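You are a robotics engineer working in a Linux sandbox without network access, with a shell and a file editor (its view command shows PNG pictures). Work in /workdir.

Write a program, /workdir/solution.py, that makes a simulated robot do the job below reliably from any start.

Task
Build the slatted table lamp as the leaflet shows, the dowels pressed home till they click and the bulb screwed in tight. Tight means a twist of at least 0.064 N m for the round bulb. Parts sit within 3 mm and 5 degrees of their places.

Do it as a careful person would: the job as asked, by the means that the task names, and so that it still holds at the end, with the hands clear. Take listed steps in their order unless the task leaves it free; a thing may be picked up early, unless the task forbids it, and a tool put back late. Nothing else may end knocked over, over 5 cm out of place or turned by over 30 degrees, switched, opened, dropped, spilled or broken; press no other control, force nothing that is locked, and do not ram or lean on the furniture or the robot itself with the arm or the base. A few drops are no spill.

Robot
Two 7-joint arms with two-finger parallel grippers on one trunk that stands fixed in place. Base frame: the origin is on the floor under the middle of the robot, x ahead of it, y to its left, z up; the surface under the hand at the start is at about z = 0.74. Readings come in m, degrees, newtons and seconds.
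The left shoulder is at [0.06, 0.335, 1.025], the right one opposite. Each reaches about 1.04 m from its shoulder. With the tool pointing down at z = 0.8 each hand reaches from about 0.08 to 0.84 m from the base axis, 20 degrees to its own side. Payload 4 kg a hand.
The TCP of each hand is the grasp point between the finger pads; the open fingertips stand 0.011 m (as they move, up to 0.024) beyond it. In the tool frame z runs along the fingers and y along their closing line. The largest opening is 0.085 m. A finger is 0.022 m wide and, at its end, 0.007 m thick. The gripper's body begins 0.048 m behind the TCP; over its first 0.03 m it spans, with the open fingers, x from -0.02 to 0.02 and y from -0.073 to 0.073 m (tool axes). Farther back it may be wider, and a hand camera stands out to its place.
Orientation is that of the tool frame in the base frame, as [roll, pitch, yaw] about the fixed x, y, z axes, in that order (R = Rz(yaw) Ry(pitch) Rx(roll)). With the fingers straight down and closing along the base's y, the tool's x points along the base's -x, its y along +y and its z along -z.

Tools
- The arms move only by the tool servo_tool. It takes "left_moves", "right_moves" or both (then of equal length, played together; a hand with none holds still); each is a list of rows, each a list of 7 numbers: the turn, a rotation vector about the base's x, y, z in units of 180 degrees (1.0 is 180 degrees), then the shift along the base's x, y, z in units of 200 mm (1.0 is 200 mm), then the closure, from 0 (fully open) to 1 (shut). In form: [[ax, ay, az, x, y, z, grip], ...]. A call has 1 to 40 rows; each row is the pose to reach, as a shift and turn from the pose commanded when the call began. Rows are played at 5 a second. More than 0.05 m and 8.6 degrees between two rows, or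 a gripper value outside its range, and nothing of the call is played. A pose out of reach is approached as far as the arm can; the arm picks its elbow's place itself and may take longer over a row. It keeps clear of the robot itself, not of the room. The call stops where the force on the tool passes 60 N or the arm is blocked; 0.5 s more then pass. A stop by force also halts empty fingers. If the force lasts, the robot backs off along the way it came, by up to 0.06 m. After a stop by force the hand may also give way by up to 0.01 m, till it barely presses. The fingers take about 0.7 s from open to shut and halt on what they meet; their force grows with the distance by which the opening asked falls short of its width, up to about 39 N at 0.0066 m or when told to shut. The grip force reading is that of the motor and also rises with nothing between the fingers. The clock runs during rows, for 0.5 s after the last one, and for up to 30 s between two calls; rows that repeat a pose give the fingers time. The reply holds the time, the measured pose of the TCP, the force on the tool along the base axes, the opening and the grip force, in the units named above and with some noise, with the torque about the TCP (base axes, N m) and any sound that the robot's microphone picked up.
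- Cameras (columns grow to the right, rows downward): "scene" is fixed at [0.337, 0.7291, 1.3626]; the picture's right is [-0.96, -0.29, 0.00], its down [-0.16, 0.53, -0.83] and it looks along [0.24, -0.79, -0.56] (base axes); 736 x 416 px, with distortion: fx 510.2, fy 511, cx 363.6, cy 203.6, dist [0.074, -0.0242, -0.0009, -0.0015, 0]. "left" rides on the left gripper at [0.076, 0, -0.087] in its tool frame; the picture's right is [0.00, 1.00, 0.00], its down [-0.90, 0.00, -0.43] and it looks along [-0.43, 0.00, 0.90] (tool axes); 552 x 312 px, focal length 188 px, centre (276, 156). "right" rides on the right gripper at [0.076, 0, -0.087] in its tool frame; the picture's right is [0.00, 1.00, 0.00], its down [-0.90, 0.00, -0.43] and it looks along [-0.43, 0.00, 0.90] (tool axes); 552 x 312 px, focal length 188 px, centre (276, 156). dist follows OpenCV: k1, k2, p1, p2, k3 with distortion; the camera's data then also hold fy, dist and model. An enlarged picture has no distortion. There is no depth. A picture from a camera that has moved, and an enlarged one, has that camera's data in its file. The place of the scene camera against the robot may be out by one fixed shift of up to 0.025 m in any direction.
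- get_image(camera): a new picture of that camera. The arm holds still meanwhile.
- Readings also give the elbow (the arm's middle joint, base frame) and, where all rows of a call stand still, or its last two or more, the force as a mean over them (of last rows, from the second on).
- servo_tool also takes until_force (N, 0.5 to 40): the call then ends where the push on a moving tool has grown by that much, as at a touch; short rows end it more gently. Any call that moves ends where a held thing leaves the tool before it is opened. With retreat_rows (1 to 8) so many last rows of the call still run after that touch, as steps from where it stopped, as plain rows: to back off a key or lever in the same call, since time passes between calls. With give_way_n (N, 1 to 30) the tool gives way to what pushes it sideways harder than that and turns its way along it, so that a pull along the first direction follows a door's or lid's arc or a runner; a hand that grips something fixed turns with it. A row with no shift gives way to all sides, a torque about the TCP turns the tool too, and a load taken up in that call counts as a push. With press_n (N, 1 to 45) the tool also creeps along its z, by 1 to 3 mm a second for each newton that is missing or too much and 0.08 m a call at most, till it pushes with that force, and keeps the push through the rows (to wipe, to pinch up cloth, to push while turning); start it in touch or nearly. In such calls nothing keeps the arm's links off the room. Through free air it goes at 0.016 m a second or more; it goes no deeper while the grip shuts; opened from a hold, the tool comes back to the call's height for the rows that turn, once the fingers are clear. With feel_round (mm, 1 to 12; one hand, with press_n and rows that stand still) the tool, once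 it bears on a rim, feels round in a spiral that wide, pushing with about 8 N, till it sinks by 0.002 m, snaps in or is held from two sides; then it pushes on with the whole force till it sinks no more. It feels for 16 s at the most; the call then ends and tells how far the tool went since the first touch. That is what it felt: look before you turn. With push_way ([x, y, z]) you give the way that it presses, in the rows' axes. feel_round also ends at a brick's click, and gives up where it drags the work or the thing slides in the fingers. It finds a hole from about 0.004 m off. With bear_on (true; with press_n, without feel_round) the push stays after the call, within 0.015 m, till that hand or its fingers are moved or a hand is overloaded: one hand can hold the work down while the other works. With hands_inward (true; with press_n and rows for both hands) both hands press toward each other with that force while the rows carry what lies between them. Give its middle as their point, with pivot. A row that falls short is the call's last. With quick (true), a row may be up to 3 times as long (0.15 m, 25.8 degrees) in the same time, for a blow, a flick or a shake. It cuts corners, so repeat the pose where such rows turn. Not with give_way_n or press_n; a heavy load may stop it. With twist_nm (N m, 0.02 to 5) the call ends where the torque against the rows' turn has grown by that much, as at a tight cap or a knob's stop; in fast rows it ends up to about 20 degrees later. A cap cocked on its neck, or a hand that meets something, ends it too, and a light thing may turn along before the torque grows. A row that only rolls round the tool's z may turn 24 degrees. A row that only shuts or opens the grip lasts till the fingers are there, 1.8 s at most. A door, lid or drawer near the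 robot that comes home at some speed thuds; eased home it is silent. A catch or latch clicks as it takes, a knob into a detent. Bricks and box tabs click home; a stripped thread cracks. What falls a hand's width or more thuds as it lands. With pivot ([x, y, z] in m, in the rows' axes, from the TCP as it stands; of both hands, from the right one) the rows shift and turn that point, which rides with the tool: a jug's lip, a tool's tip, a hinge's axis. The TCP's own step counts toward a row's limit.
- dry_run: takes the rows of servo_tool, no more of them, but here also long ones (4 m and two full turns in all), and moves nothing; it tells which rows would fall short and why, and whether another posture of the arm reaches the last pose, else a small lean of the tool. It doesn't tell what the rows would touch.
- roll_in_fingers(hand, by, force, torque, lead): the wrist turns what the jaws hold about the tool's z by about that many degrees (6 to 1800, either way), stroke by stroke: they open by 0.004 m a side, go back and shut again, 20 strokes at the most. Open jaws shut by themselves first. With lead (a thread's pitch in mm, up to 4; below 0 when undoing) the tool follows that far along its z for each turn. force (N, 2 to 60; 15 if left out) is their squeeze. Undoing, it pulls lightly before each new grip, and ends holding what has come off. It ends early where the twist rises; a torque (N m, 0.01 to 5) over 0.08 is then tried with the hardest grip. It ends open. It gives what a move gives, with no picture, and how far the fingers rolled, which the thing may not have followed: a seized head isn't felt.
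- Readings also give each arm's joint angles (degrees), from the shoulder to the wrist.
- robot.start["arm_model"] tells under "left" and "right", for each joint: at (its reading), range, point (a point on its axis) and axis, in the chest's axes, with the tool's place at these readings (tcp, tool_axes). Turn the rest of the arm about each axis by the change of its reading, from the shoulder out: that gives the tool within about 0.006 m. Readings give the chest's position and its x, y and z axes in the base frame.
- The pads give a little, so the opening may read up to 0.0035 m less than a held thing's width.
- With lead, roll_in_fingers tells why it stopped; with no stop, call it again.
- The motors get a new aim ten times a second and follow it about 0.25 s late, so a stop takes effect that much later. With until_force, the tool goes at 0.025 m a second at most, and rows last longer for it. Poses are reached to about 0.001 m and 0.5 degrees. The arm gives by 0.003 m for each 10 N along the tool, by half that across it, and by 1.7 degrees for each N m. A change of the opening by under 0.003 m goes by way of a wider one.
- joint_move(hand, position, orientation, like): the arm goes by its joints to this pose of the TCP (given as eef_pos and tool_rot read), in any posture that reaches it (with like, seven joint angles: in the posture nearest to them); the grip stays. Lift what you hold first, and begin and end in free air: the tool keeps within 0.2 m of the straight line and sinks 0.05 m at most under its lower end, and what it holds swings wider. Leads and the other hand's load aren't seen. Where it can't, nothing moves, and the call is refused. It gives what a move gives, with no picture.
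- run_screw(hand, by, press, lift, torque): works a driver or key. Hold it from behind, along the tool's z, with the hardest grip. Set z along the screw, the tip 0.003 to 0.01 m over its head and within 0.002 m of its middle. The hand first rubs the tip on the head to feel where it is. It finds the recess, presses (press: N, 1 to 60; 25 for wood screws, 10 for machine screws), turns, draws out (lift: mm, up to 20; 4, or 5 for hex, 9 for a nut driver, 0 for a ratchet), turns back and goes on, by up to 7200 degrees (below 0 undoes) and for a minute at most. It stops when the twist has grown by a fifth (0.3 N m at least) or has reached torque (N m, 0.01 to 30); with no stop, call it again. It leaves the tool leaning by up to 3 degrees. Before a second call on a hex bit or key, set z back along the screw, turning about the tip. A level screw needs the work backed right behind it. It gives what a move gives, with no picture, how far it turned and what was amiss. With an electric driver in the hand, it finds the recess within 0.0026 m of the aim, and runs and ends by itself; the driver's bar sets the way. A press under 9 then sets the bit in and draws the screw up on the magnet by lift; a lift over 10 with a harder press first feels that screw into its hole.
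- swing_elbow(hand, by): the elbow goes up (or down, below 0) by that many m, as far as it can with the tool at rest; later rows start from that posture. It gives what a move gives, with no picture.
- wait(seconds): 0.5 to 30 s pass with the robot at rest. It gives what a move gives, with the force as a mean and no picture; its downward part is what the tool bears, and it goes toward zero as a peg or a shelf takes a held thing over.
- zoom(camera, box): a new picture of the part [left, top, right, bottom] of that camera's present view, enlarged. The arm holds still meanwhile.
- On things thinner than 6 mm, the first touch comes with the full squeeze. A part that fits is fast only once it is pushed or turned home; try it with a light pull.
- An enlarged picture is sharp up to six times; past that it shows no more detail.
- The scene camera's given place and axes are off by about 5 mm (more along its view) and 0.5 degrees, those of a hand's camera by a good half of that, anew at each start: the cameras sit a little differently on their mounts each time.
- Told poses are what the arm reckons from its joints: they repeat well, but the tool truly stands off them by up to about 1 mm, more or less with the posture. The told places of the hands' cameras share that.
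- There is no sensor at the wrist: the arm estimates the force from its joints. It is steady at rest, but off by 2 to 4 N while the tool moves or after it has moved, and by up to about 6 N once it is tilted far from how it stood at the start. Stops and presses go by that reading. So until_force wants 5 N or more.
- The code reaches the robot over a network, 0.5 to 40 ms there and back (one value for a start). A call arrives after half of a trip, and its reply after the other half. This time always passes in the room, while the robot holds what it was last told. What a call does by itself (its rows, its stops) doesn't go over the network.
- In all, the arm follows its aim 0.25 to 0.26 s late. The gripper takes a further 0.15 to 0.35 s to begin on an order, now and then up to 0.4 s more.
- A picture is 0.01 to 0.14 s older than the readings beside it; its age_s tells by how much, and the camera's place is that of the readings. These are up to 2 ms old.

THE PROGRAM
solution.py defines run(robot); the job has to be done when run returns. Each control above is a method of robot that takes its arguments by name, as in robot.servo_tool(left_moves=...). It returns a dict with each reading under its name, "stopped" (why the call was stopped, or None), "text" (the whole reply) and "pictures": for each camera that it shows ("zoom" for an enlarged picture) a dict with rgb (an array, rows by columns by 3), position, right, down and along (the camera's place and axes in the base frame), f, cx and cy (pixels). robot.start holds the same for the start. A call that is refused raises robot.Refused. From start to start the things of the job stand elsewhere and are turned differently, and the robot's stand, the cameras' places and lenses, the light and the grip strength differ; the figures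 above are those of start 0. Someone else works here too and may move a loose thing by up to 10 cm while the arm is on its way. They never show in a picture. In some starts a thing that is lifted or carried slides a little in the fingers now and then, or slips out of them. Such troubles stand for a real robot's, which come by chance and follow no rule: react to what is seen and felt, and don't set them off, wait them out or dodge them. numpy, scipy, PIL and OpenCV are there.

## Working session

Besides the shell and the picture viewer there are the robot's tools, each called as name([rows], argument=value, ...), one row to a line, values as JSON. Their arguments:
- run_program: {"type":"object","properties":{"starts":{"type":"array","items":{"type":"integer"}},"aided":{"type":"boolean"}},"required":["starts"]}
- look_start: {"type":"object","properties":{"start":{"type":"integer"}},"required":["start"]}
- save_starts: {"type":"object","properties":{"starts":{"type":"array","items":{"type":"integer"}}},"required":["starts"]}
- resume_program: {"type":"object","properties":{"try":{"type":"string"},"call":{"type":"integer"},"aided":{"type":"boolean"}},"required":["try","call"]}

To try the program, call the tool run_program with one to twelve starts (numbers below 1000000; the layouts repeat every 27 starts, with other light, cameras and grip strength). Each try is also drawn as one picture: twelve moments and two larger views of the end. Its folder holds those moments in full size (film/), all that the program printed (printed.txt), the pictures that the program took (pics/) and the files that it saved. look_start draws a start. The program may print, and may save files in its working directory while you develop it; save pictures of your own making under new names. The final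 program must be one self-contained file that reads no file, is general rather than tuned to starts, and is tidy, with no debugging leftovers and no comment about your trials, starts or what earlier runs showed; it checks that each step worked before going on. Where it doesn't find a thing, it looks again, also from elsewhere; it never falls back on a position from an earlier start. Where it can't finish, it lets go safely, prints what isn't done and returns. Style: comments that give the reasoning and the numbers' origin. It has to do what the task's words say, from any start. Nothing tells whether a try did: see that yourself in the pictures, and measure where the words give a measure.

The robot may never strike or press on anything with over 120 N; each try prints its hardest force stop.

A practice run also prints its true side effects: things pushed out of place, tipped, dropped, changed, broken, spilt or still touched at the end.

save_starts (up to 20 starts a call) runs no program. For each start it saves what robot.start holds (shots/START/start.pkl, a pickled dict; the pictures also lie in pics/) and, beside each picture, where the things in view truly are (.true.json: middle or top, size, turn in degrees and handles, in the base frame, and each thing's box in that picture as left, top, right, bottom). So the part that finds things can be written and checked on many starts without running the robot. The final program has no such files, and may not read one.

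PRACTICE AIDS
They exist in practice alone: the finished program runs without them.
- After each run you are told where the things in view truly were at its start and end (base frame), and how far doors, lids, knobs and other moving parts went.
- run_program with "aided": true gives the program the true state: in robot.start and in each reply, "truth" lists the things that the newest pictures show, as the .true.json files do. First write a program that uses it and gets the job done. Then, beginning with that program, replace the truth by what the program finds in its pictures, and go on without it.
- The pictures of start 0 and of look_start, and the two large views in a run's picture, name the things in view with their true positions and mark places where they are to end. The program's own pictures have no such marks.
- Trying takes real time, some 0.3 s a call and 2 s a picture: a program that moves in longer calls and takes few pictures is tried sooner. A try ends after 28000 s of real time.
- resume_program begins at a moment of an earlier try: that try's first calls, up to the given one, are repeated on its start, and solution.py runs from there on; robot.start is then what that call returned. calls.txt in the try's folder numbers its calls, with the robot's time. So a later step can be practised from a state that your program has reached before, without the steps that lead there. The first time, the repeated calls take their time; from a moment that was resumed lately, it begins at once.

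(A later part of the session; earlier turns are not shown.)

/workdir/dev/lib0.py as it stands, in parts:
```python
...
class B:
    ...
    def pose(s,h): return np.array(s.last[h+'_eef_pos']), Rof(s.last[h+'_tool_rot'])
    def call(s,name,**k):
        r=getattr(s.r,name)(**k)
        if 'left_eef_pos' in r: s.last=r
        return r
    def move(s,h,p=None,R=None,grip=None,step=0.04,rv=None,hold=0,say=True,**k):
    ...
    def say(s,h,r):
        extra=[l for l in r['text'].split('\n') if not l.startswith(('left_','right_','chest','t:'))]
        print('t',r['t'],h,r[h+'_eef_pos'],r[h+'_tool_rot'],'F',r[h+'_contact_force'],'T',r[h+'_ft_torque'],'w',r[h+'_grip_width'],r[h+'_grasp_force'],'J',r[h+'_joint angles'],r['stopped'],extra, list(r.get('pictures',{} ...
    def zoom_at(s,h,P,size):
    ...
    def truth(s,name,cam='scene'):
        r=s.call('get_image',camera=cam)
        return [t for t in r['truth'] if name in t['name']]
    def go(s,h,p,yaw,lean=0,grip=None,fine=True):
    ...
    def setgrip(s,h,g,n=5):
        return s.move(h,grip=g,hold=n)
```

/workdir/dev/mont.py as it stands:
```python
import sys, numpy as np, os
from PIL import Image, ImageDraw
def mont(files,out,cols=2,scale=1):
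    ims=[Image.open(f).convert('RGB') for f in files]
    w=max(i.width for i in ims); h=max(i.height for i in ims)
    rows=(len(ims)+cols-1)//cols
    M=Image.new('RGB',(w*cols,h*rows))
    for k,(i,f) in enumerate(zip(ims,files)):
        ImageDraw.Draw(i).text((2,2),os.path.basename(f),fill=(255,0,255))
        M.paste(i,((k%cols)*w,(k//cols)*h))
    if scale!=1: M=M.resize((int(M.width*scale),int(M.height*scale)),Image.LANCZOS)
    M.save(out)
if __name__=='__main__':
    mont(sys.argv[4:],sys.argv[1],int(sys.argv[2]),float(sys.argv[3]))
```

View /tmp/a.png

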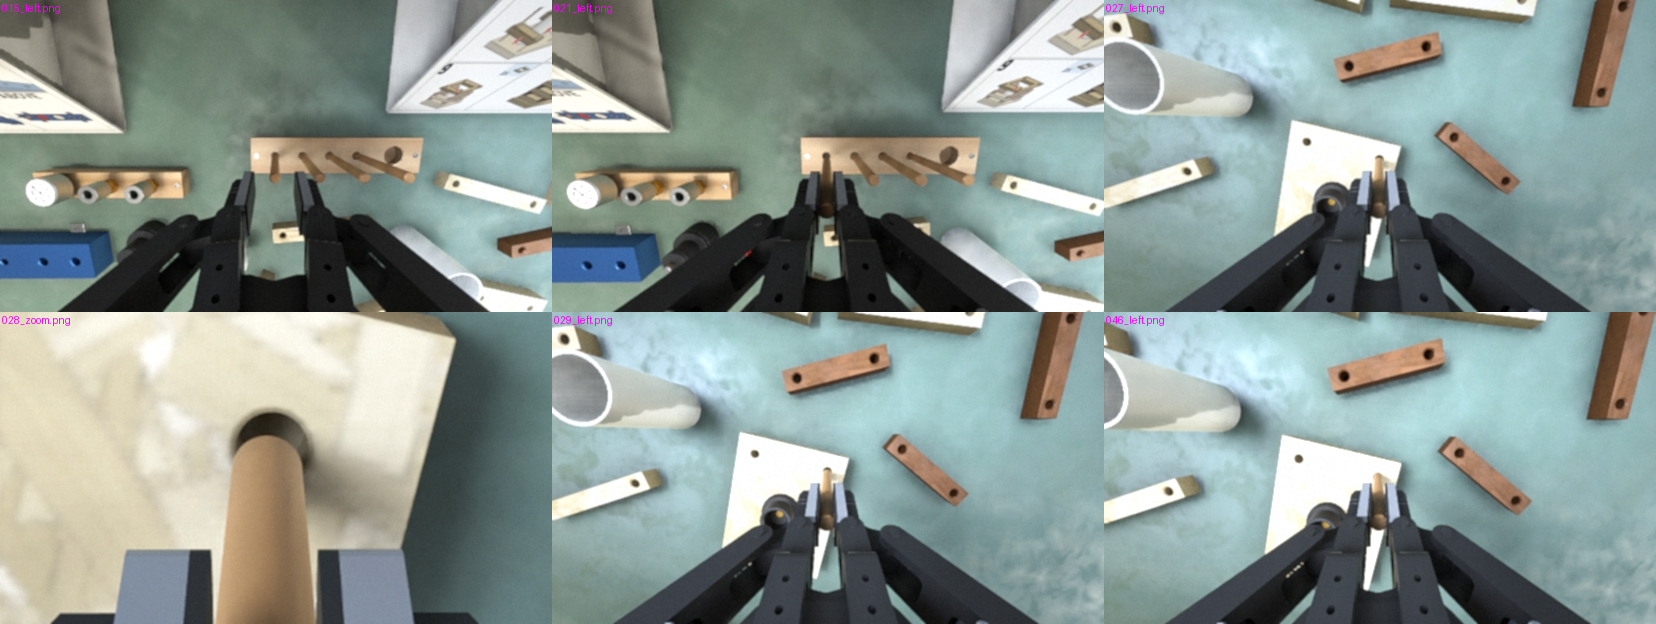

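```bash
cd /workdir; grep -n "heard\|stopped in" runs/004_start13/printed.txt | sed -e 's/\["\(left\|right\) joints[^"]*"/[/' -e 's/J \[[^]]*\]//' | cut -c1-20,130-500 | head -12
python3 - <<'EOF'
s=open('dev/lib0.py').read()
s=s.replace("if not l.startswith(('left_','right_','chest','t:'))]","if not l.startswith(('left_','right_','chest','t:','left joints','right joints'))]")
s=s.replace("'J',r[h+'_joint angles'],r['stopped'],extra, list(r.get('pictures',{})))","r['stopped'],extra)")
s=s.replace("return [t for t in r['truth'] if name in t['name']]","return [(t['name'],t['centre'],t['yaw'],t['tilt'],t['foot_top_z']) for t in r['truth'] if name in t['name']]")
s+='''
    def az(s,h,p):
        return np.degrees(np.arctan2(p[1]-(0.335 if h=='left' else -0.335),p[0]-0.06))
    def near(s,h,p,yaw):
        a=s.az(h,p); return a+(yaw-a+90)%180-90
    def dz(s,h,dz,**k):
        p,_=s.pose(h); return s.move(h,p+[0,0,dz],**k)
'''
open('dev/lib0.py','w').write(s)
EOF
cat dev/lib0.py > solution.py; cat >> solution.py <<'EOF'
def run(robot):
    b=B(robot)
    T=robot.start['truth']
    get=lambda n:[t for t in T if n in t['name']]
    base=get('base')[0]; dow=get('dowel')
    c=np.array(base['centre'])
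    b.go('right',[0.4,-0.45,1.0],60,fine=False)
    print('--- base')
    b.go('left',[c[0],c[1],0.9],-60,grip=0.3)
    b.go('left',[c[0],c[1],0.798],-60)
    b.setgrip('left',1); b.dz('left',0.02,hold=2)
    b.call('wait',seconds=1); b.say('left',b.last)
    print(b.truth('base','left'))
    b.go('left',[0.41,0.0,0.818],-20)
    b.dz('left',-0.03,until_force=6,step=0.004)
    b.setgrip('left',0.3); b.dz('left',0.1)
    t=b.truth('base','left')[0]; print(t)
    c=np.array(t[1]); ya=t[2]; a=np.radians(ya)
    ex=np.array([np.cos(a),np.sin(a),0]); ey=np.array([-np.sin(a),np.cos(a),0])
    holes=[c+sx*0.065*ex+sy*0.045*ey for sx,sy in ((1,-1),(1,1),(-1,-1),(-1,1))]
    b.dz('left',0.1)
    for k in range(4):
        print('--- dowel')
        d=np.array(dow[k]['centre']); H=holes[k]; L=15
        b.go('left',[d[0],d[1],1.0],0,L,grip=0.68,fine=False)
        b.go('left',[d[0],d[1],0.868],0,L)
        b.setgrip('left',1)
        b.move('left',[d[0],d[1],1.02],hold=2)
        b.go('left',[H[0],H[1],1.02],0,L,fine=False)
        b.go('left',[H[0],H[1],0.868+0.022],0,L)
        b.dz('left',-0.03,step=0.003,until_force=18)
        b.dz('left',-0.003,hold=3)
        b.setgrip('left',0.6)
        b.dz('left',0.14)
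    print(b.truth('dowel'))
    print('--- bulb')
    d=get('bulb')[0]['centre']
    b.go('left',[d[0],d[1],1.0],0,grip=0.2,fine=False)
    b.go('left',[d[0],d[1],0.86],0); b.zoom_at('left',d,0.2)
    b.go('left',[d[0],d[1],0.797],0)
    b.setgrip('left',1)
    b.dz('left',0.18,hold=2); print(b.truth('bulb','left'))
    b.go('left',[c[0],c[1],0.98],-40,fine=False)
    b.go('left',[c[0],c[1],0.86],-40); b.zoom_at('left',[c[0],c[1],0.81],0.15)
    b.dz('left',-0.04,step=0.003,until_force=6)
    print(b.truth('bulb','left'))
    for i in range(4):
        r=b.call('roll_in_fingers',hand='left',by=720,force=15,torque=0.1,lead=3.6); b.say('left',r)
        print(b.truth('b','left'))
    b.setgrip('left',0.2); b.dz('left',0.18)
EOF
```

```text
16:t 34.8 left [0.50row 9 (left hand): the force on the tool changed by as much as was asked; the commanded pose now lies on the row's line, as far along as the tool got [, "stopped in row 9 (left hand): the force on the tool changed by as much as was asked; the commanded pose now lies on the row's line, as far along as the tool got"] []
20:t 39.2 left [0.50rd: snap'] []
42:t 71.5 left [0.52 in row 9 (left hand): the force on the tool changed by as much as was asked; the commanded pose now lies on the row's line, as far along as the tool got [, "stopped in row 9 (left hand): the force on the tool changed by as much as was asked; the commanded pose now lies on the row's line, as far along as the tool got"] []
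47:t 77.0 left [0.52rd: snap'] []
68:t 107.6 left [0.3n row 5 (left hand): the force on the tool changed by as much as was asked; the commanded pose now lies on the row's line, as far along as the tool got [, "stopped in row 5 (left hand): the force on the tool changed by as much as was asked; the commanded pose now lies on the row's line, as far along as the tool got"] []
77:t 117.5 left [0.3eard: snap'] []
94:t 143.6 left [0.3row 5 (left hand): the force on the tool changed by as much as was asked; the commanded pose now lies on the row's line, as far along as the tool got [, "stopped in row 5 (left hand): the force on the tool changed by as much as was asked; the commanded pose now lies on the row's line, as far along as the tool got"] []
104:t 154.6 left [0.heard: snap'] []
```

run_program(starts=[13], aided=true)

```text
start 13: the program ran to its end; ended at 253 s after 90 calls; force stops 0; side effects: none; picture: runs/005_start13/film.png
truly, at the start (base frame, m): lamp base middle [0.448, -0.051, 0.768], turned -13.0 degrees; tube shade middle [0.616, 0.108, 0.792], turned -36.0 degrees; long slat middle [0.645, 0.252, 0.751], turned -85.0 degrees; long slat middle [0.482, 0.376, 0.751], turned 154.0 degrees; short slat middle [0.5, -0.241, 0.751], turned 52.0 degrees; short slat middle [0.753, -0.383, 0.751], turned 106.0 degrees; long slat middle [0.463, 0.201, 0.751], turned 108.0 degrees; long slat middle [0.708, -0.012, 0.751], turned -105.0 degrees; short slat middle [0.629, -0.38, 0.751], turned -2.0 degrees; short slat middle [0.622, -0.12, 0.751], turned 104.0 degrees; lamp frame middle [0.737, -0.21, 0.749], turned 84.0 degrees; beech dowel middle [0.77, 0.33, 0.811], turned -180.0 degrees; beech dowel middle [0.77, 0.29, 0.811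], turned -180.0 degrees; beech dowel middle [0.77, 0.25, 0.811], turned -180.0 degrees; beech dowel middle [0.77, 0.21, 0.811], turned -180.0 degrees; round bulb middle [0.616, 0.39, 0.776], turned 122.0 degrees
truly, at the end (base frame, m): lamp base middle [0.41, 0.001, 0.768], turned 20.0 degrees; tube shade middle [0.616, 0.108, 0.792], turned -36.0 degrees; long slat middle [0.645, 0.252, 0.751], turned -85.0 degrees; long slat middle [0.482, 0.376, 0.751], turned 154.0 degrees; short slat middle [0.5, -0.241, 0.751], turned 52.0 degrees; short slat middle [0.753, -0.383, 0.751], turned 106.0 degrees; long slat middle [0.463, 0.201, 0.751], turned 108.0 degrees; long slat middle [0.708, -0.012, 0.751], turned -105.0 degrees; short slat middle [0.629, -0.38, 0.751], turned -2.0 degrees; short slat middle [0.622, -0.12, 0.751], turned 104.0 degrees; lamp frame middle [0.737, -0.21, 0.749], turned 84.0 degrees; beech dowel middle [0.488, -0.021, 0.815], turned 174.0 degrees; beech dowel middle [0.457, 0.066, 0.815], turned 175.0 degrees; beech dowel middle [0.364, -0.065, 0.815], turned 174.0 degrees; beech dowel middle [0.333, 0.022, 0.815], turned 175.0 degrees; round bulb middle [0.41, 0.001, 0.811], turned -101.0 degrees
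', [0.33, 0.013, 0.815], -180.0, 1, [0.75, 0.88]), ('round bulb', [0.409, 0.0, 0.812], 82.0, 0, [0.776, 0.848])]
t 224.8 left [0.409, -0.0, 0.8333] [179.5, 1.0, -156.5] F [-1.9, 1.5, 0.3] T [-0.21, -0.16, 0.0] w 0.0572 0.1 the twist at the wrist rose to the torque asked for ['fingers rolled: 172.0', 'strokes: 3', 'stopped: the twist at the wrist rose to the torque asked for']
[('lamp base', [0.41, 0.0, 0.768], 25.0, 0, [0.74, 0.796]), ('tube shade', [0.616, 0.108, 0.792], -36.0, 0, [0.74, 0.844]), ('beech dowel', [0.489, -0.014, 0.815], 180.0, 0, [0.75, 0.88]), ('beech dowel', [0.45, 0.069, 0.815], -180.0, 0, [0.75, 0.88]), ('beech dowel', [0.369, -0.07, 0.815], 180.0, 0, [0.75, 0.88]), ('beech dowel', [0.331, 0.013, 0.815], -180.0, 0, [0.75, 0.88]), ('round bulb', [0.41, 0.0, 0.811], -94.0, 0, [0.775, 0.847])]
t 237.2 left [0.4092, 0.0005, 0.8338] [179.5, 1.1, -159.3] F [-1.9, 1.4, 1.0] T [-0.22, -0.23, -0.09] w 0.0572 0.0 the twist at the wrist rose to the torque asked for ['fingers rolled: 2.0', 'strokes: 2', 'stopped: the twist at the wrist rose to the torque asked for']
[('lamp base', [0.41, 0.0, 0.768], 23.0, 0, [0.74, 0.796]), ('tube shade', [0.616, 0.108, 0.792], -36.0, 0, [0.74, 0.844]), ('beech dowel', [0.488, -0.017, 0.815], 178.0, 0, [0.75, 0.88]), ('beech dowel', [0.453, 0.068, 0.815], 178.0, 0, [0.75, 0.88]), ('beech dowel', [0.367, -0.068, 0.815], 178.0, 0, [0.75, 0.88]), ('beech dowel', [0.332, 0.017, 0.815], 178.0, 0, [0.75, 0.88]), ('round bulb', [0.41, 0.0, 0.811], -97.0, 0, [0.775, 0.847])]
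t 249.5 left [0.4094, 0.0008, 0.8345] [179.4, 1.1, -162.5] F [-2.7, 0.3, 0.2] T [-0.06, -0.28, -0.06] w 0.0572 0.0 the twist at the wrist rose to the torque asked for ['fingers rolled: 2.0', 'strokes: 2', 'stopped: the twist at the wrist rose to the torque asked for']
[('lamp base', [0.41, 0.001, 0.768], 20.0, 0, [0.74, 0.796]), ('tube shade', [0.616, 0.108, 0.792], -36.0, 0, [0.74, 0.844]), ('beech dowel', [0.488, -0.021, 0.815], 174.0, 0, [0.75, 0.88]), ('beech dowel', [0.457, 0.066, 0.815], 175.0, 0, [0.75, 0.88]), ('beech dowel', [0.364, -0.065, 0.815], 174.0, 0, [0.75, 0.88]), ('beech dowel', [0.333, 0.022, 0.815], 175.0, 0, [0.75, 0.88]), ('round bulb', [0.41, 0.001, 0.811], -101.0, 0, [0.775, 0.847])]
t 251.4 left [0.4094, 0.0008, 0.8345] [179.4, 1.1, -162.5] F [-2.5, 0.3, 0.2] T [-0.02, -0.25, -0.04] w 0.0684 0.0 None []
t 253.0 left [0.4083, 0.0006, 1.0145] [179.5, 1.1, -162.5] F [-0.7, -0.1, 0.5] T [0.02, -0.04, -0.13] w 0.0684 0.1 None []
```

```bash
cd /workdir; cat > dev/pr.sh <<'EOF'
#!/bin/bash
sed -e 's/stopped in row \([0-9]*\) ([a-z]* hand): the force on the tool changed[^]["]*/UF\1/g' $1/printed.txt | cut -c1-${2:-260}
EOF
chmod +x dev/pr.sh; dev/pr.sh runs/005_start13 | awk 'NR<22 || /heard|UF/ || f; /--- bulb/{f=1}' | head -52; tail -22 runs/005_start13/calls.txt | cut -c1-100; python3 dev/mont.py /tmp/a.png 3 1 $(ls runs/005_start13/pics/*.png | grep -v 000_ | grep -v scene| head -9)
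```

```text
t 4.1 right [0.3998, -0.4502, 1.0] [-179.8, 0.1, 60.3] F [1.1, 1.8, -1.3] T [-0.35, 0.34, 0.23] w 0.0853 0.0 None []
--- base
t 9.1 left [0.4483, -0.0508, 0.8999] [179.8, 0.0, -59.9] F [-2.8, 1.4, 0.2] T [-0.28, -0.29, -0.03] w 0.0593 0.0 None []
t 11.7 left [0.4478, -0.0509, 0.7982] [179.8, 0.0, -60.4] F [-2.8, 1.3, 0.1] T [-0.15, -0.24, -0.16] w 0.0593 0.0 None []
t 14.0 left [0.4487, -0.0504, 0.7983] [179.9, 0.0, -60.1] F [0.0, 3.3, 0.8] T [-0.2, -0.16, -0.04] w 0.0348 39.3 None []
t 15.1 left [0.4474, -0.0508, 0.818] [179.8, 0.1, -60.4] F [-0.4, 1.1, -8.3] T [-0.1, 0.03, -0.2] w 0.0348 40.2 None []
t 16.6 left [0.4476, -0.0508, 0.818] [179.8, 0.0, -60.4] F [-1.2, 1.7, -8.2] T [-0.17, -0.08, -0.15] w 0.0348 40.3 None []
[('lamp base', [0.447, -0.051, 0.788], -15.0, 0, [0.759, 0.816])]
t 20.0 left [0.4096, -0.0, 0.8174] [179.7, 0.1, -20.2] F [-4.1, 0.1, -8.4] T [-0.02, -0.35, 0.09] w 0.0348 40.1 None []
t 22.0 left [0.4095, 0.0001, 0.7986] [179.8, 0.2, -20.2] F [-4.4, 0.7, -8.0] T [-0.07, -0.64, 0.06] w 0.0348 39.8 UF7["UF7"]
t 24.3 left [0.4096, 0.0001, 0.7986] [179.7, 0.2, -20.2] F [-5.0, 1.8, 0.6] T [-0.18, -0.78, 0.0] w 0.0595 0.0 None []
t 25.6 left [0.4098, 0.0006, 0.8993] [179.7, 0.1, -20.2] F [-1.9, 0.9, -0.4] T [-0.05, -0.07, -0.13] w 0.0595 0.1 None []
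('lamp base', [0.409, 0.0, 0.768], 25.0, 0, [0.74, 0.796])
t 26.8 left [0.4091, 0.0007, 0.9993] [179.7, 0.1, -20.2] F [-2.8, 1.4, -0.4] T [-0.14, -0.42, -0.16] w 0.0595 0.2 None []
--- dowel
t 30.3 left [0.7707, 0.33, 0.9993] [-180.0, -15.0, 0.0] F [-3.3, -0.3, 0.6] T [-0.06, -0.32, -0.06] w 0.0276 0.0 None []
t 33.1 left [0.7699, 0.3295, 0.868] [-180.0, -15.0, 0.0] F [-3.7, -0.8, -2.4] T [0.17, -0.44, -0.08] w 0.0276 0.0 None []
t 35.4 left [0.77, 0.3299, 0.8681] [-179.9, -15.0, 0.0] F [-3.8, 1.1, -1.9] T [-0.02, -0.45, -0.1] w 0.0099 40.1 None []
t 37.1 left [0.7698, 0.3299, 1.0203] [-180.0, -15.1, 0.0] F [-1.2, -0.8, -0.9] T [0.16, -0.23, -0.1] w 0.0099 39.6 None []
t 40.4 left [0.4868, -0.0132, 1.0197] [-179.8, -14.8, 0.0] F [-1.7, -0.8, 1.4] T [0.2, 0.01, -0.09] w 0.0099 39.8 None []
t 43.2 left [0.487, -0.0134, 0.8902] [-179.9, -15.1, 0.1] F [-1.8, 1.5, 0.9] T [-0.25, -0.32, -0.15] w 0.0099 40.1 None []
t 45.9 left [0.4876, -0.0138, 0.8714] [179.9, -15.4, 0.0] F [-3.9, 3.3, 16.8] T [0.14, -0.07, 0.08] w 0.0099 39.9 None ['heard: snap']
t 70.0 left [0.4495, 0.0687, 0.8719] [-179.6, -15.1, 0.0] F [-1.4, 2.1, 2.5] T [-0.17, -0.05, -0.14] w 0.0099 39.9 UF11['heard: snap', "UF11"]
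t 94.2 left [0.3702, -0.0696, 0.8715] [179.9, -15.0, 0.1] F [-1.1, -0.7, 0.7] T [0.0, -0.09, -0.03] w 0.0099 39.4 UF11['heard: snap', "UF11"]
t 118.9 left [0.3322, 0.0129, 0.872] [-179.9, -15.3, 0.2] F [-0.4, 2.8, 2.2] T [-0.31, -0.11, -0.06] w 0.0099 39.8 UF11['heard: snap', "UF11"]
t 127.7 left [0.6159, 0.3909, 0.9994] [-179.9, 0.1, -0.2] F [-3.3, 1.9, -0.8] T [-0.29, -0.38, -0.03] w 0.0684 0.0 None []
t 130.4 left [0.6162, 0.3904, 0.8595] [-179.7, -0.3, -0.2] F [-1.8, 0.5, 1.2] T [0.06, -0.16, -0.15] w 0.0684 0.0 None []
zoom [176.  95. 377. 209.] 2.75 times; it has an f, cx and cy of its own (312, 552, 3)
t 132.9 left [0.6164, 0.3897, 0.7971] [179.8, 0.0, 0.3] F [-1.6, 0.5, -0.1] T [-0.05, -0.23, -0.02] w 0.0684 0.0 None []
t 135.2 left [0.6164, 0.39, 0.7976] [180.0, 0.2, 0.3] F [-2.2, 2.0, 1.1] T [-0.18, -0.13, -0.02] w 0.0395 40.0 None []
t 137.1 left [0.6161, 0.3901, 0.9777] [180.0, 0.2, 0.3] F [-0.4, 1.1, -0.9] T [0.07, -0.06, -0.08] w 0.0395 39.8 None []
[('round bulb', [0.615, 0.389, 0.956], 122.0, 0, [0.92, 0.992])]
t 140.4 left [0.4088, -0.0, 0.9795] [-179.9, 0.0, -40.3] F [0.9, 1.0, -1.6] T [-0.14, 0.21, -0.2] w 0.0395 39.6 None []
t 143.0 left [0.4094, -0.0011, 0.8595] [-179.8, 0.3, -40.2] F [-2.7, 2.0, -0.4] T [-0.28, -0.2, 0.01] w 0.0395 40.1 None []
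zoom [185. 118. 366. 220.] 3.06 times; it has an f, cx and cy of its own (312, 552, 3)
t 145.3 left [0.4097, -0.0002, 0.8413] [179.9, 0.3, -40.2] F [-2.6, 0.8, 0.6] T [-0.09, -0.26, 0.02] w 0.0395 39.9 UF9["UF9"]
[('round bulb', [0.409, 0.0, 0.82], 82.0, 0, [0.784, 0.856])]
t 196.5 left [0.4095, -0.0003, 0.8339] [178.9, 0.0, 139.5] F [-3.3, 0.4, 2.4] T [0.01, -0.33, -0.04] w 0.0572 0.1 None ['fingers rolled: 720.0', 'strokes: 5']
[('lamp base', [0.409, 0.0, 0.768], 25.0, 0, [0.74, 0.796]), ('tube shade', [0.616, 0.108, 0.792], -36.0, 0, [0.74, 0.844]), ('beech dowel', [0.488, -0.014, 0.815], 180.0, 0, [0.75, 0.88]), ('beech dowel', [0.449, 0.069, 0.815], -180.0, 0, [0.75, 0.88]), ('bee
t 224.8 left [0.409, -0.0, 0.8333] [179.5, 1.0, -156.5] F [-1.9, 1.5, 0.3] T [-0.21, -0.16, 0.0] w 0.0572 0.1 the twist at the wrist rose to the torque asked for ['fingers rolled: 172.0', 'strokes: 3', 'stopped: the twist at the wrist rose to the torque asked 
[('lamp base', [0.41, 0.0, 0.768], 25.0, 0, [0.74, 0.796]), ('tube shade', [0.616, 0.108, 0.792], -36.0, 0, [0.74, 0.844]), ('beech dowel', [0.489, -0.014, 0.815], 180.0, 0, [0.75, 0.88]), ('beech dowel', [0.45, 0.069, 0.815], -180.0, 0, [0.75, 0.88]), ('beech
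t 237.2 left [0.4092, 0.0005, 0.8338] [179.5, 1.1, -159.3] F [-1.9, 1.4, 1.0] T [-0.22, -0.23, -0.09] w 0.0572 0.0 the twist at the wrist rose to the torque asked for ['fingers rolled: 2.0', 'strokes: 2', 'stopped: the twist at the wrist rose to the torque ask
[('lamp base', [0.41, 0.0, 0.768], 23.0, 0, [0.74, 0.796]), ('tube shade', [0.616, 0.108, 0.792], -36.0, 0, [0.74, 0.844]), ('beech dowel', [0.488, -0.017, 0.815], 178.0, 0, [0.75, 0.88]), ('beech dowel', [0.453, 0.068, 0.815], 178.0, 0, [0.75, 0.88]), ('beech
t 249.5 left [0.4094, 0.0008, 0.8345] [179.4, 1.1, -162.5] F [-2.7, 0.3, 0.2] T [-0.06, -0.28, -0.06] w 0.0572 0.0 the twist at the wrist rose to the torque asked for ['fingers rolled: 2.0', 'strokes: 2', 'stopped: the twist at the wrist rose to the torque ask
[('lamp base', [0.41, 0.001, 0.768], 20.0, 0, [0.74, 0.796]), ('tube shade', [0.616, 0.108, 0.792], -36.0, 0, [0.74, 0.844]), ('beech dowel', [0.488, -0.021, 0.815], 174.0, 0, [0.75, 0.88]), ('beech dowel', [0.457, 0.066, 0.815], 175.0, 0, [0.75, 0.88]), ('bee
t 251.4 left [0.4094, 0.0008, 0.8345] [179.4, 1.1, -162.5] F [-2.5, 0.3, 0.2] T [-0.02, -0.25, -0.04] w 0.0684 0.0 None []
t 253.0 left [0.4083, 0.0006, 1.0145] [179.5, 1.1, -162.5] F [-0.7, -0.1, 0.5] T [0.02, -0.04, -0.13] w 0.0684 0.1 None []
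69 130.5 s zoom
70 131.8 s servo_tool
71 132.9 s servo_tool
72 135.2 s servo_tool
73 137.1 s servo_tool
74 137.1 s get_image
75 140.4 s servo_tool
76 141.9 s servo_tool
77 143.0 s servo_tool
78 143.0 s zoom
79 145.3 s servo_tool
80 145.3 s get_image
81 196.5 s roll_in_fingers
82 196.5 s get_image
83 224.8 s roll_in_fingers
84 224.8 s get_image
85 237.2 s roll_in_fingers
86 237.2 s get_image
87 249.5 s roll_in_fingers
88 249.5 s get_image
89 251.4 s servo_tool
90 253.0 s servo_tool
```

View /tmp/a.png

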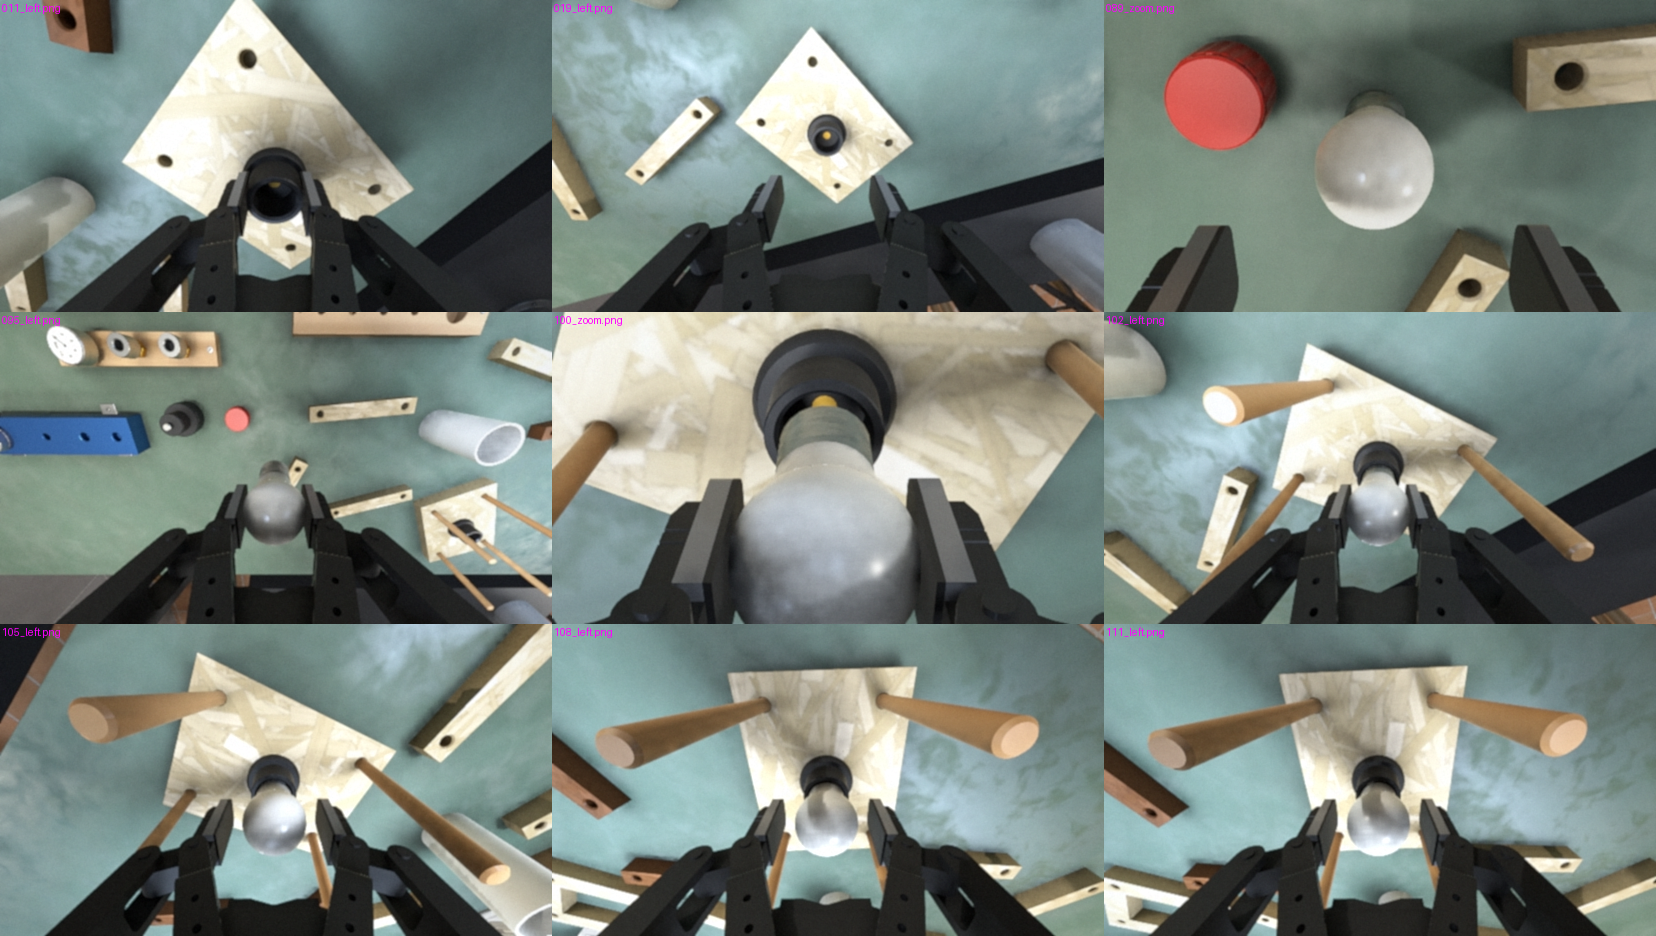

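```bash
cd /workdir
cat dev/lib0.py > solution.py; cat >> solution.py <<'EOF'
def run(robot):
    b=B(robot); b.grip['left']=0.2
    c=np.array([0.410,0.001,0.768]); ya=19.7; a=np.radians(ya)
    ex=np.array([np.cos(a),np.sin(a),0]); ey=np.array([-np.sin(a),np.cos(a),0])
    print('--- tube')
    d=[0.616,0.108]
    b.go('left',[d[0],d[1],1.0],-20,grip=0.0,fine=False)
    b.go('left',[d[0],d[1],0.838],-20)
    b.setgrip('left',1)
    b.dz('left',0.18,hold=2); print(b.truth('tube','left'))
    b.go('left',[c[0],c[1],1.02],-70,fine=False)
    b.go('left',[c[0],c[1],0.96],-70); b.call('get_image',camera='left')
    b.dz('left',-0.11,step=0.005,until_force=6)
    b.setgrip('left',0.15); b.dz('left',0.14); print(b.truth('tube','left'))
    longs=[(0.645,0.252,-85),(0.482,0.376,154),(0.463,0.201,108),(0.708,-0.012,-105)]
    shorts=[(0.5,-0.241,52),(0.753,-0.383,106),(0.629,-0.38,-2),(0.622,-0.12,104)]
    def slat(h,s,tgt,tyaw,off,zlow):
        print('--- slat',h,off)
        y=b.near(h,s,s[2]); u=np.array([np.cos(np.radians(y)),np.sin(np.radians(y))])
        q=np.array(s[:2])+off*u
        b.go(h,[*q,0.98],y,grip=0.5,fine=False)
        b.go(h,[*q,0.7685],y)
        b.setgrip(h,1); b.dz(h,0.19,hold=2); b.call('get_image',camera=h)
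        y=b.near(h,tgt,tyaw); u=np.array([np.cos(np.radians(y)),np.sin(np.radians(y))])
        q=np.array(tgt[:2])+off*u
        b.go(h,[*q,0.96],y,fine=False)
        b.go(h,[*q,0.915],y); b.call('get_image',camera=h)
        b.move(h,[*q,zlow],step=0.005,until_force=6)
        b.call('get_image',camera='scene')
        b.setgrip(h,0.65); b.dz(h,0.12); print([t for t in b.truth('',h) if np.hypot(*(np.array(t[1])-c)[:2])<0.07])
    slat('left',longs[0],c+0.045*ey,ya,0,0.85)
    slat('left',longs[1],c-0.045*ey,ya,0.036,0.80)
    b.go('left',[0.45,0.4,1.0],0,fine=False)
    slat('right',shorts[0],c+0.065*ex,ya+90,0,0.82)
    slat('right',shorts[2],c-0.065*ex,ya+90,0,0.82)
EOF
```

```text
(no output)
```

resume_program(try="005_start13", call=90, aided=true)

```text
start 13: the program ran to its end; ended at 368 s after 75 calls; force stops 0; side effects: none; picture: runs/006_start13/film.png
truly, at the start (base frame, m): lamp base middle [0.448, -0.051, 0.768], turned -13.0 degrees; tube shade middle [0.616, 0.108, 0.792], turned -36.0 degrees; long slat middle [0.645, 0.252, 0.751], turned -85.0 degrees; long slat middle [0.482, 0.376, 0.751], turned 154.0 degrees; short slat middle [0.5, -0.241, 0.751], turned 52.0 degrees; short slat middle [0.753, -0.383, 0.751], turned 106.0 degrees; long slat middle [0.463, 0.201, 0.751], turned 108.0 degrees; long slat middle [0.708, -0.012, 0.751], turned -105.0 degrees; short slat middle [0.629, -0.38, 0.751], turned -2.0 degrees; short slat middle [0.622, -0.12, 0.751], turned 104.0 degrees; lamp frame middle [0.737, -0.21, 0.749], turned 84.0 degrees; beech dowel middle [0.77, 0.33, 0.811], turned -180.0 degrees; beech dowel middle [0.77, 0.29, 0.811], turned -180.0 degrees; beech dowel middle [0.77, 0.25, 0.811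], turned -180.0 degrees; beech dowel middle [0.77, 0.21, 0.811], turned -180.0 degrees; round bulb middle [0.616, 0.39, 0.776], turned 122.0 degrees
truly, at the end (base frame, m): lamp base middle [0.41, 0.001, 0.768], turned 20.0 degrees; tube shade middle [0.411, 0.001, 0.818], turned -86.0 degrees; long slat middle [0.395, 0.044, 0.777], turned 20.0 degrees; long slat middle [0.426, -0.043, 0.777], turned -160.0 degrees; short slat middle [0.505, 0.187, 0.766], turned -122.0 degrees; short slat middle [0.753, -0.383, 0.751], turned 106.0 degrees; long slat middle [0.463, 0.201, 0.751], turned 108.0 degrees; long slat middle [0.708, -0.012, 0.751], turned -105.0 degrees; short slat middle [0.348, -0.022, 0.799], turned 110.0 degrees; short slat middle [0.622, -0.12, 0.751], turned 104.0 degrees; lamp frame middle [0.737, -0.21, 0.749], turned 84.0 degrees; beech dowel middle [0.488, -0.02, 0.815], turned 174.0 degrees; beech dowel middle [0.457, 0.066, 0.815], turned 175.0 degrees; beech dowel middle [0.364, -0.065, 0.815], turned 175.0 degrees; beech dowel middle [0.333, 0.022, 0.815], turned 175.0 degrees; round bulb middle [0.41, 0.001, 0.811], turned -101.0 degrees
l changed by as much as was asked; the commanded pose now lies on the row's line, as far along as the tool got"]
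t 343.1 right [0.4719, 0.0231, 0.9066] [-179.9, -0.1, 109.9] F [-0.6, 0.5, -0.1] T [-0.25, 0.15, 0.19] w 0.0296 0.0 None []
t 344.2 right [0.4714, 0.0219, 1.0267] [180.0, -0.1, 109.9] F [0.0, 1.0, -0.2] T [-0.01, 0.28, 0.23] w 0.0296 0.0 None []
[('lamp base', [0.41, 0.001, 0.768], 20.0, 0, [0.74, 0.796]), ('tube shade', [0.41, 0.001, 0.818], -86.0, 0, [0.766, 0.87]), ('long slat', [0.395, 0.044, 0.777], 20.0, 0, [0.766, 0.788]), ('long slat', [0.426, -0.042, 0.777], -160.0, 0, [0.766, 0.788]), ('round bulb', [0.41, 0.001, 0.811], -101.0, 0, [0.775, 0.847])]
--- slat right 0
t 347.9 right [0.6292, -0.3791, 0.9802] [-179.9, 0.2, -1.9] F [0.1, 0.5, -0.6] T [-0.21, 0.19, 0.14] w 0.0429 0.1 None []
t 351.2 right [0.6287, -0.3798, 0.7688] [179.9, 0.0, -1.9] F [0.6, 2.3, -0.9] T [-0.5, 0.5, 0.28] w 0.0429 0.1 None []
t 353.5 right [0.6294, -0.3801, 0.7685] [179.9, 0.0, -1.9] F [-0.9, 0.5, -0.1] T [-0.3, 0.25, 0.28] w 0.0239 39.9 None []
t 355.4 right [0.629, -0.3798, 0.9591] [179.9, 0.0, -1.9] F [0.1, 0.5, -1.3] T [-0.05, 0.12, 0.18] w 0.0239 39.8 None []
t 359.1 right [0.3493, -0.0215, 0.9597] [-179.7, 0.0, 109.6] F [0.3, 0.7, -0.3] T [-0.25, 0.3, 0.25] w 0.0239 39.7 None []
t 361.5 right [0.3492, -0.021, 0.9148] [179.9, 0.2, 109.6] F [0.4, 1.1, -0.2] T [-0.14, 0.27, 0.2] w 0.0239 39.8 None []
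t 365.1 right [0.3493, -0.0214, 0.8498] [-179.9, -0.2, 109.6] F [0.1, 0.4, 1.0] T [-0.16, 0.38, 0.09] w 0.0239 40.1 stopped in row 15 (right hand): the force on the tool changed by as much as was asked; the commanded pose now lies on the row's line, as far along as the tool got ["stopped in row 15 (right hand): the force on the tool changed by as much as was asked; the commanded pose now lies on the row's line, as far along as the tool got"]
t 367.2 right [0.3484, -0.0208, 0.8503] [179.9, -0.2, 109.6] F [-0.2, -0.1, 0.9] T [-0.01, 0.29, 0.21] w 0.0296 0.1 None []
t 368.3 right [0.3489, -0.0208, 0.9694] [179.9, -0.3, 109.6] F [0.9, 1.9, -1.8] T [-0.29, 0.3, 0.38] w 0.0296 0.1 None []
[('lamp base', [0.41, 0.001, 0.768], 20.0, 0, [0.74, 0.796]), ('tube shade', [0.411, 0.001, 0.818], -86.0, 0, [0.766, 0.87]), ('long slat', [0.395, 0.044, 0.777], 20.0, 0, [0.766, 0.788]), ('long slat', [0.426, -0.043, 0.777], -160.0, 0, [0.766, 0.788]), ('short slat', [0.348, -0.022, 0.799], 110.0, 0, [0.788, 0.81]), ('round bulb', [0.41, 0.001, 0.811], -101.0, 0, [0.775, 0.847])]
```

```bash
cd /workdir; dev/pr.sh runs/006_start13 200 | grep -v "None \[\]$" ; dev/pr.sh runs/006_start13 200 | grep -A12 -m1 'slat right'; python3 dev/mont.py /tmp/a.png 3 1 $(ls runs/006_start13/pics/*.png | grep -v 000_ | grep -v scene| head -12)
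```

```text
--- tube
[('tube shade', [0.615, 0.107, 0.972], -36.0, 0, [0.92, 1.025])]
t 274.3 left [0.41, 0.0004, 0.8637] [180.0, 0.0, -70.1] F [-1.7, 1.5, 0.1] T [-0.15, -0.25, 0.09] w 0.0556 38.8 UF22["UF22"]
[('tube shade', [0.409, 0.001, 0.818], -86.0, 0, [0.766, 0.87])]
--- slat left 0
t 295.8 left [0.395, 0.0432, 0.8934] [-180.0, -0.1, 20.0] F [-2.1, 1.0, 1.4] T [-0.05, -0.13, -0.05] w 0.0239 39.9 UF7["UF7"]
t 298.1 left [0.395, 0.0432, 0.8936] [-180.0, -0.1, 20.0] F [-1.4, 0.2, 0.8] T [0.0, -0.1, 0.05] w 0.0299 0.5 None ['heard: thud']
[('lamp base', [0.41, 0.001, 0.768], 20.0, 0, [0.74, 0.796]), ('tube shade', [0.41, 0.0, 0.818], -86.0, 0, [0.766, 0.87]), ('long slat', [0.395, 0.044, 0.777], 20.0, 0, [0.766, 0.788]), ('round bulb',
--- slat left 0.036
t 318.3 left [0.4595, -0.0294, 0.8495] [-179.9, 0.2, 19.5] F [-0.9, 0.5, -0.7] T [-0.01, -0.06, -0.02] w 0.0239 40.0 UF15["UF15"]
[('lamp base', [0.41, 0.001, 0.768], 20.0, 0, [0.74, 0.796]), ('tube shade', [0.41, 0.001, 0.818], -86.0, 0, [0.766, 0.87]), ('long slat', [0.395, 0.044, 0.777], 20.0, 0, [0.766, 0.788]), ('long slat'
--- slat right 0
t 340.8 right [0.4721, 0.0236, 0.9061] [180.0, 0.0, 109.9] F [0.3, -0.1, -1.2] T [-0.11, 0.36, 0.19] w 0.0239 39.7 UF4["UF4"]
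[('lamp base', [0.41, 0.001, 0.768], 20.0, 0, [0.74, 0.796]), ('tube shade', [0.41, 0.001, 0.818], -86.0, 0, [0.766, 0.87]), ('long slat', [0.395, 0.044, 0.777], 20.0, 0, [0.766, 0.788]), ('long slat'
--- slat right 0
t 365.1 right [0.3493, -0.0214, 0.8498] [-179.9, -0.2, 109.6] F [0.1, 0.4, 1.0] T [-0.16, 0.38, 0.09] w 0.0239 40.1 UF15["UF15"]
[('lamp base', [0.41, 0.001, 0.768], 20.0, 0, [0.74, 0.796]), ('tube shade', [0.411, 0.001, 0.818], -86.0, 0, [0.766, 0.87]), ('long slat', [0.395, 0.044, 0.777], 20.0, 0, [0.766, 0.788]), ('long slat
--- slat right 0
t 326.9 right [0.4998, -0.2407, 0.9799] [179.8, -0.1, 52.0] F [-0.7, 0.5, -0.3] T [0.0, 0.11, 0.16] w 0.0429 0.0 None []
t 330.1 right [0.5007, -0.2407, 0.7681] [180.0, 0.1, 52.0] F [-0.1, 0.3, 0.5] T [-0.03, 0.24, 0.14] w 0.0429 0.0 None []
t 332.4 right [0.5006, -0.2407, 0.7681] [180.0, 0.1, 52.0] F [-0.1, 0.3, 0.4] T [-0.02, 0.19, 0.15] w 0.0239 40.2 None []
t 334.3 right [0.5008, -0.2407, 0.9584] [180.0, 0.2, 52.0] F [-0.1, 0.7, -1.1] T [-0.15, 0.28, 0.3] w 0.0239 39.9 None []
t 337.0 right [0.4709, 0.0228, 0.9597] [180.0, -0.2, 109.9] F [-0.4, 2.3, 0.2] T [-0.53, 0.11, 0.21] w 0.0239 39.5 None []
t 339.4 right [0.4711, 0.0231, 0.9148] [-179.9, -0.1, 109.9] F [0.2, -0.3, 0.0] T [0.01, 0.19, 0.02] w 0.0239 40.0 None []
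t 340.8 right [0.4721, 0.0236, 0.9061] [180.0, 0.0, 109.9] F [0.3, -0.1, -1.2] T [-0.11, 0.36, 0.19] w 0.0239 39.7 UF4["UF4"]
t 343.1 right [0.4719, 0.0231, 0.9066] [-179.9, -0.1, 109.9] F [-0.6, 0.5, -0.1] T [-0.25, 0.15, 0.19] w 0.0296 0.0 None []
t 344.2 right [0.4714, 0.0219, 1.0267] [180.0, -0.1, 109.9] F [0.0, 1.0, -0.2] T [-0.01, 0.28, 0.23] w 0.0296 0.0 None []
[('lamp base', [0.41, 0.001, 0.768], 20.0, 0, [0.74, 0.796]), ('tube shade', [0.41, 0.001, 0.818], -86.0, 0, [0.766, 0.87]), ('long slat', [0.395, 0.044, 0.777], 20.0, 0, [0.766, 0.788]), ('long slat'
--- slat right 0
t 347.9 right [0.6292, -0.3791, 0.9802] [-179.9, 0.2, -1.9] F [0.1, 0.5, -0.6] T [-0.21, 0.19, 0.14] w 0.0429 0.1 None []
```

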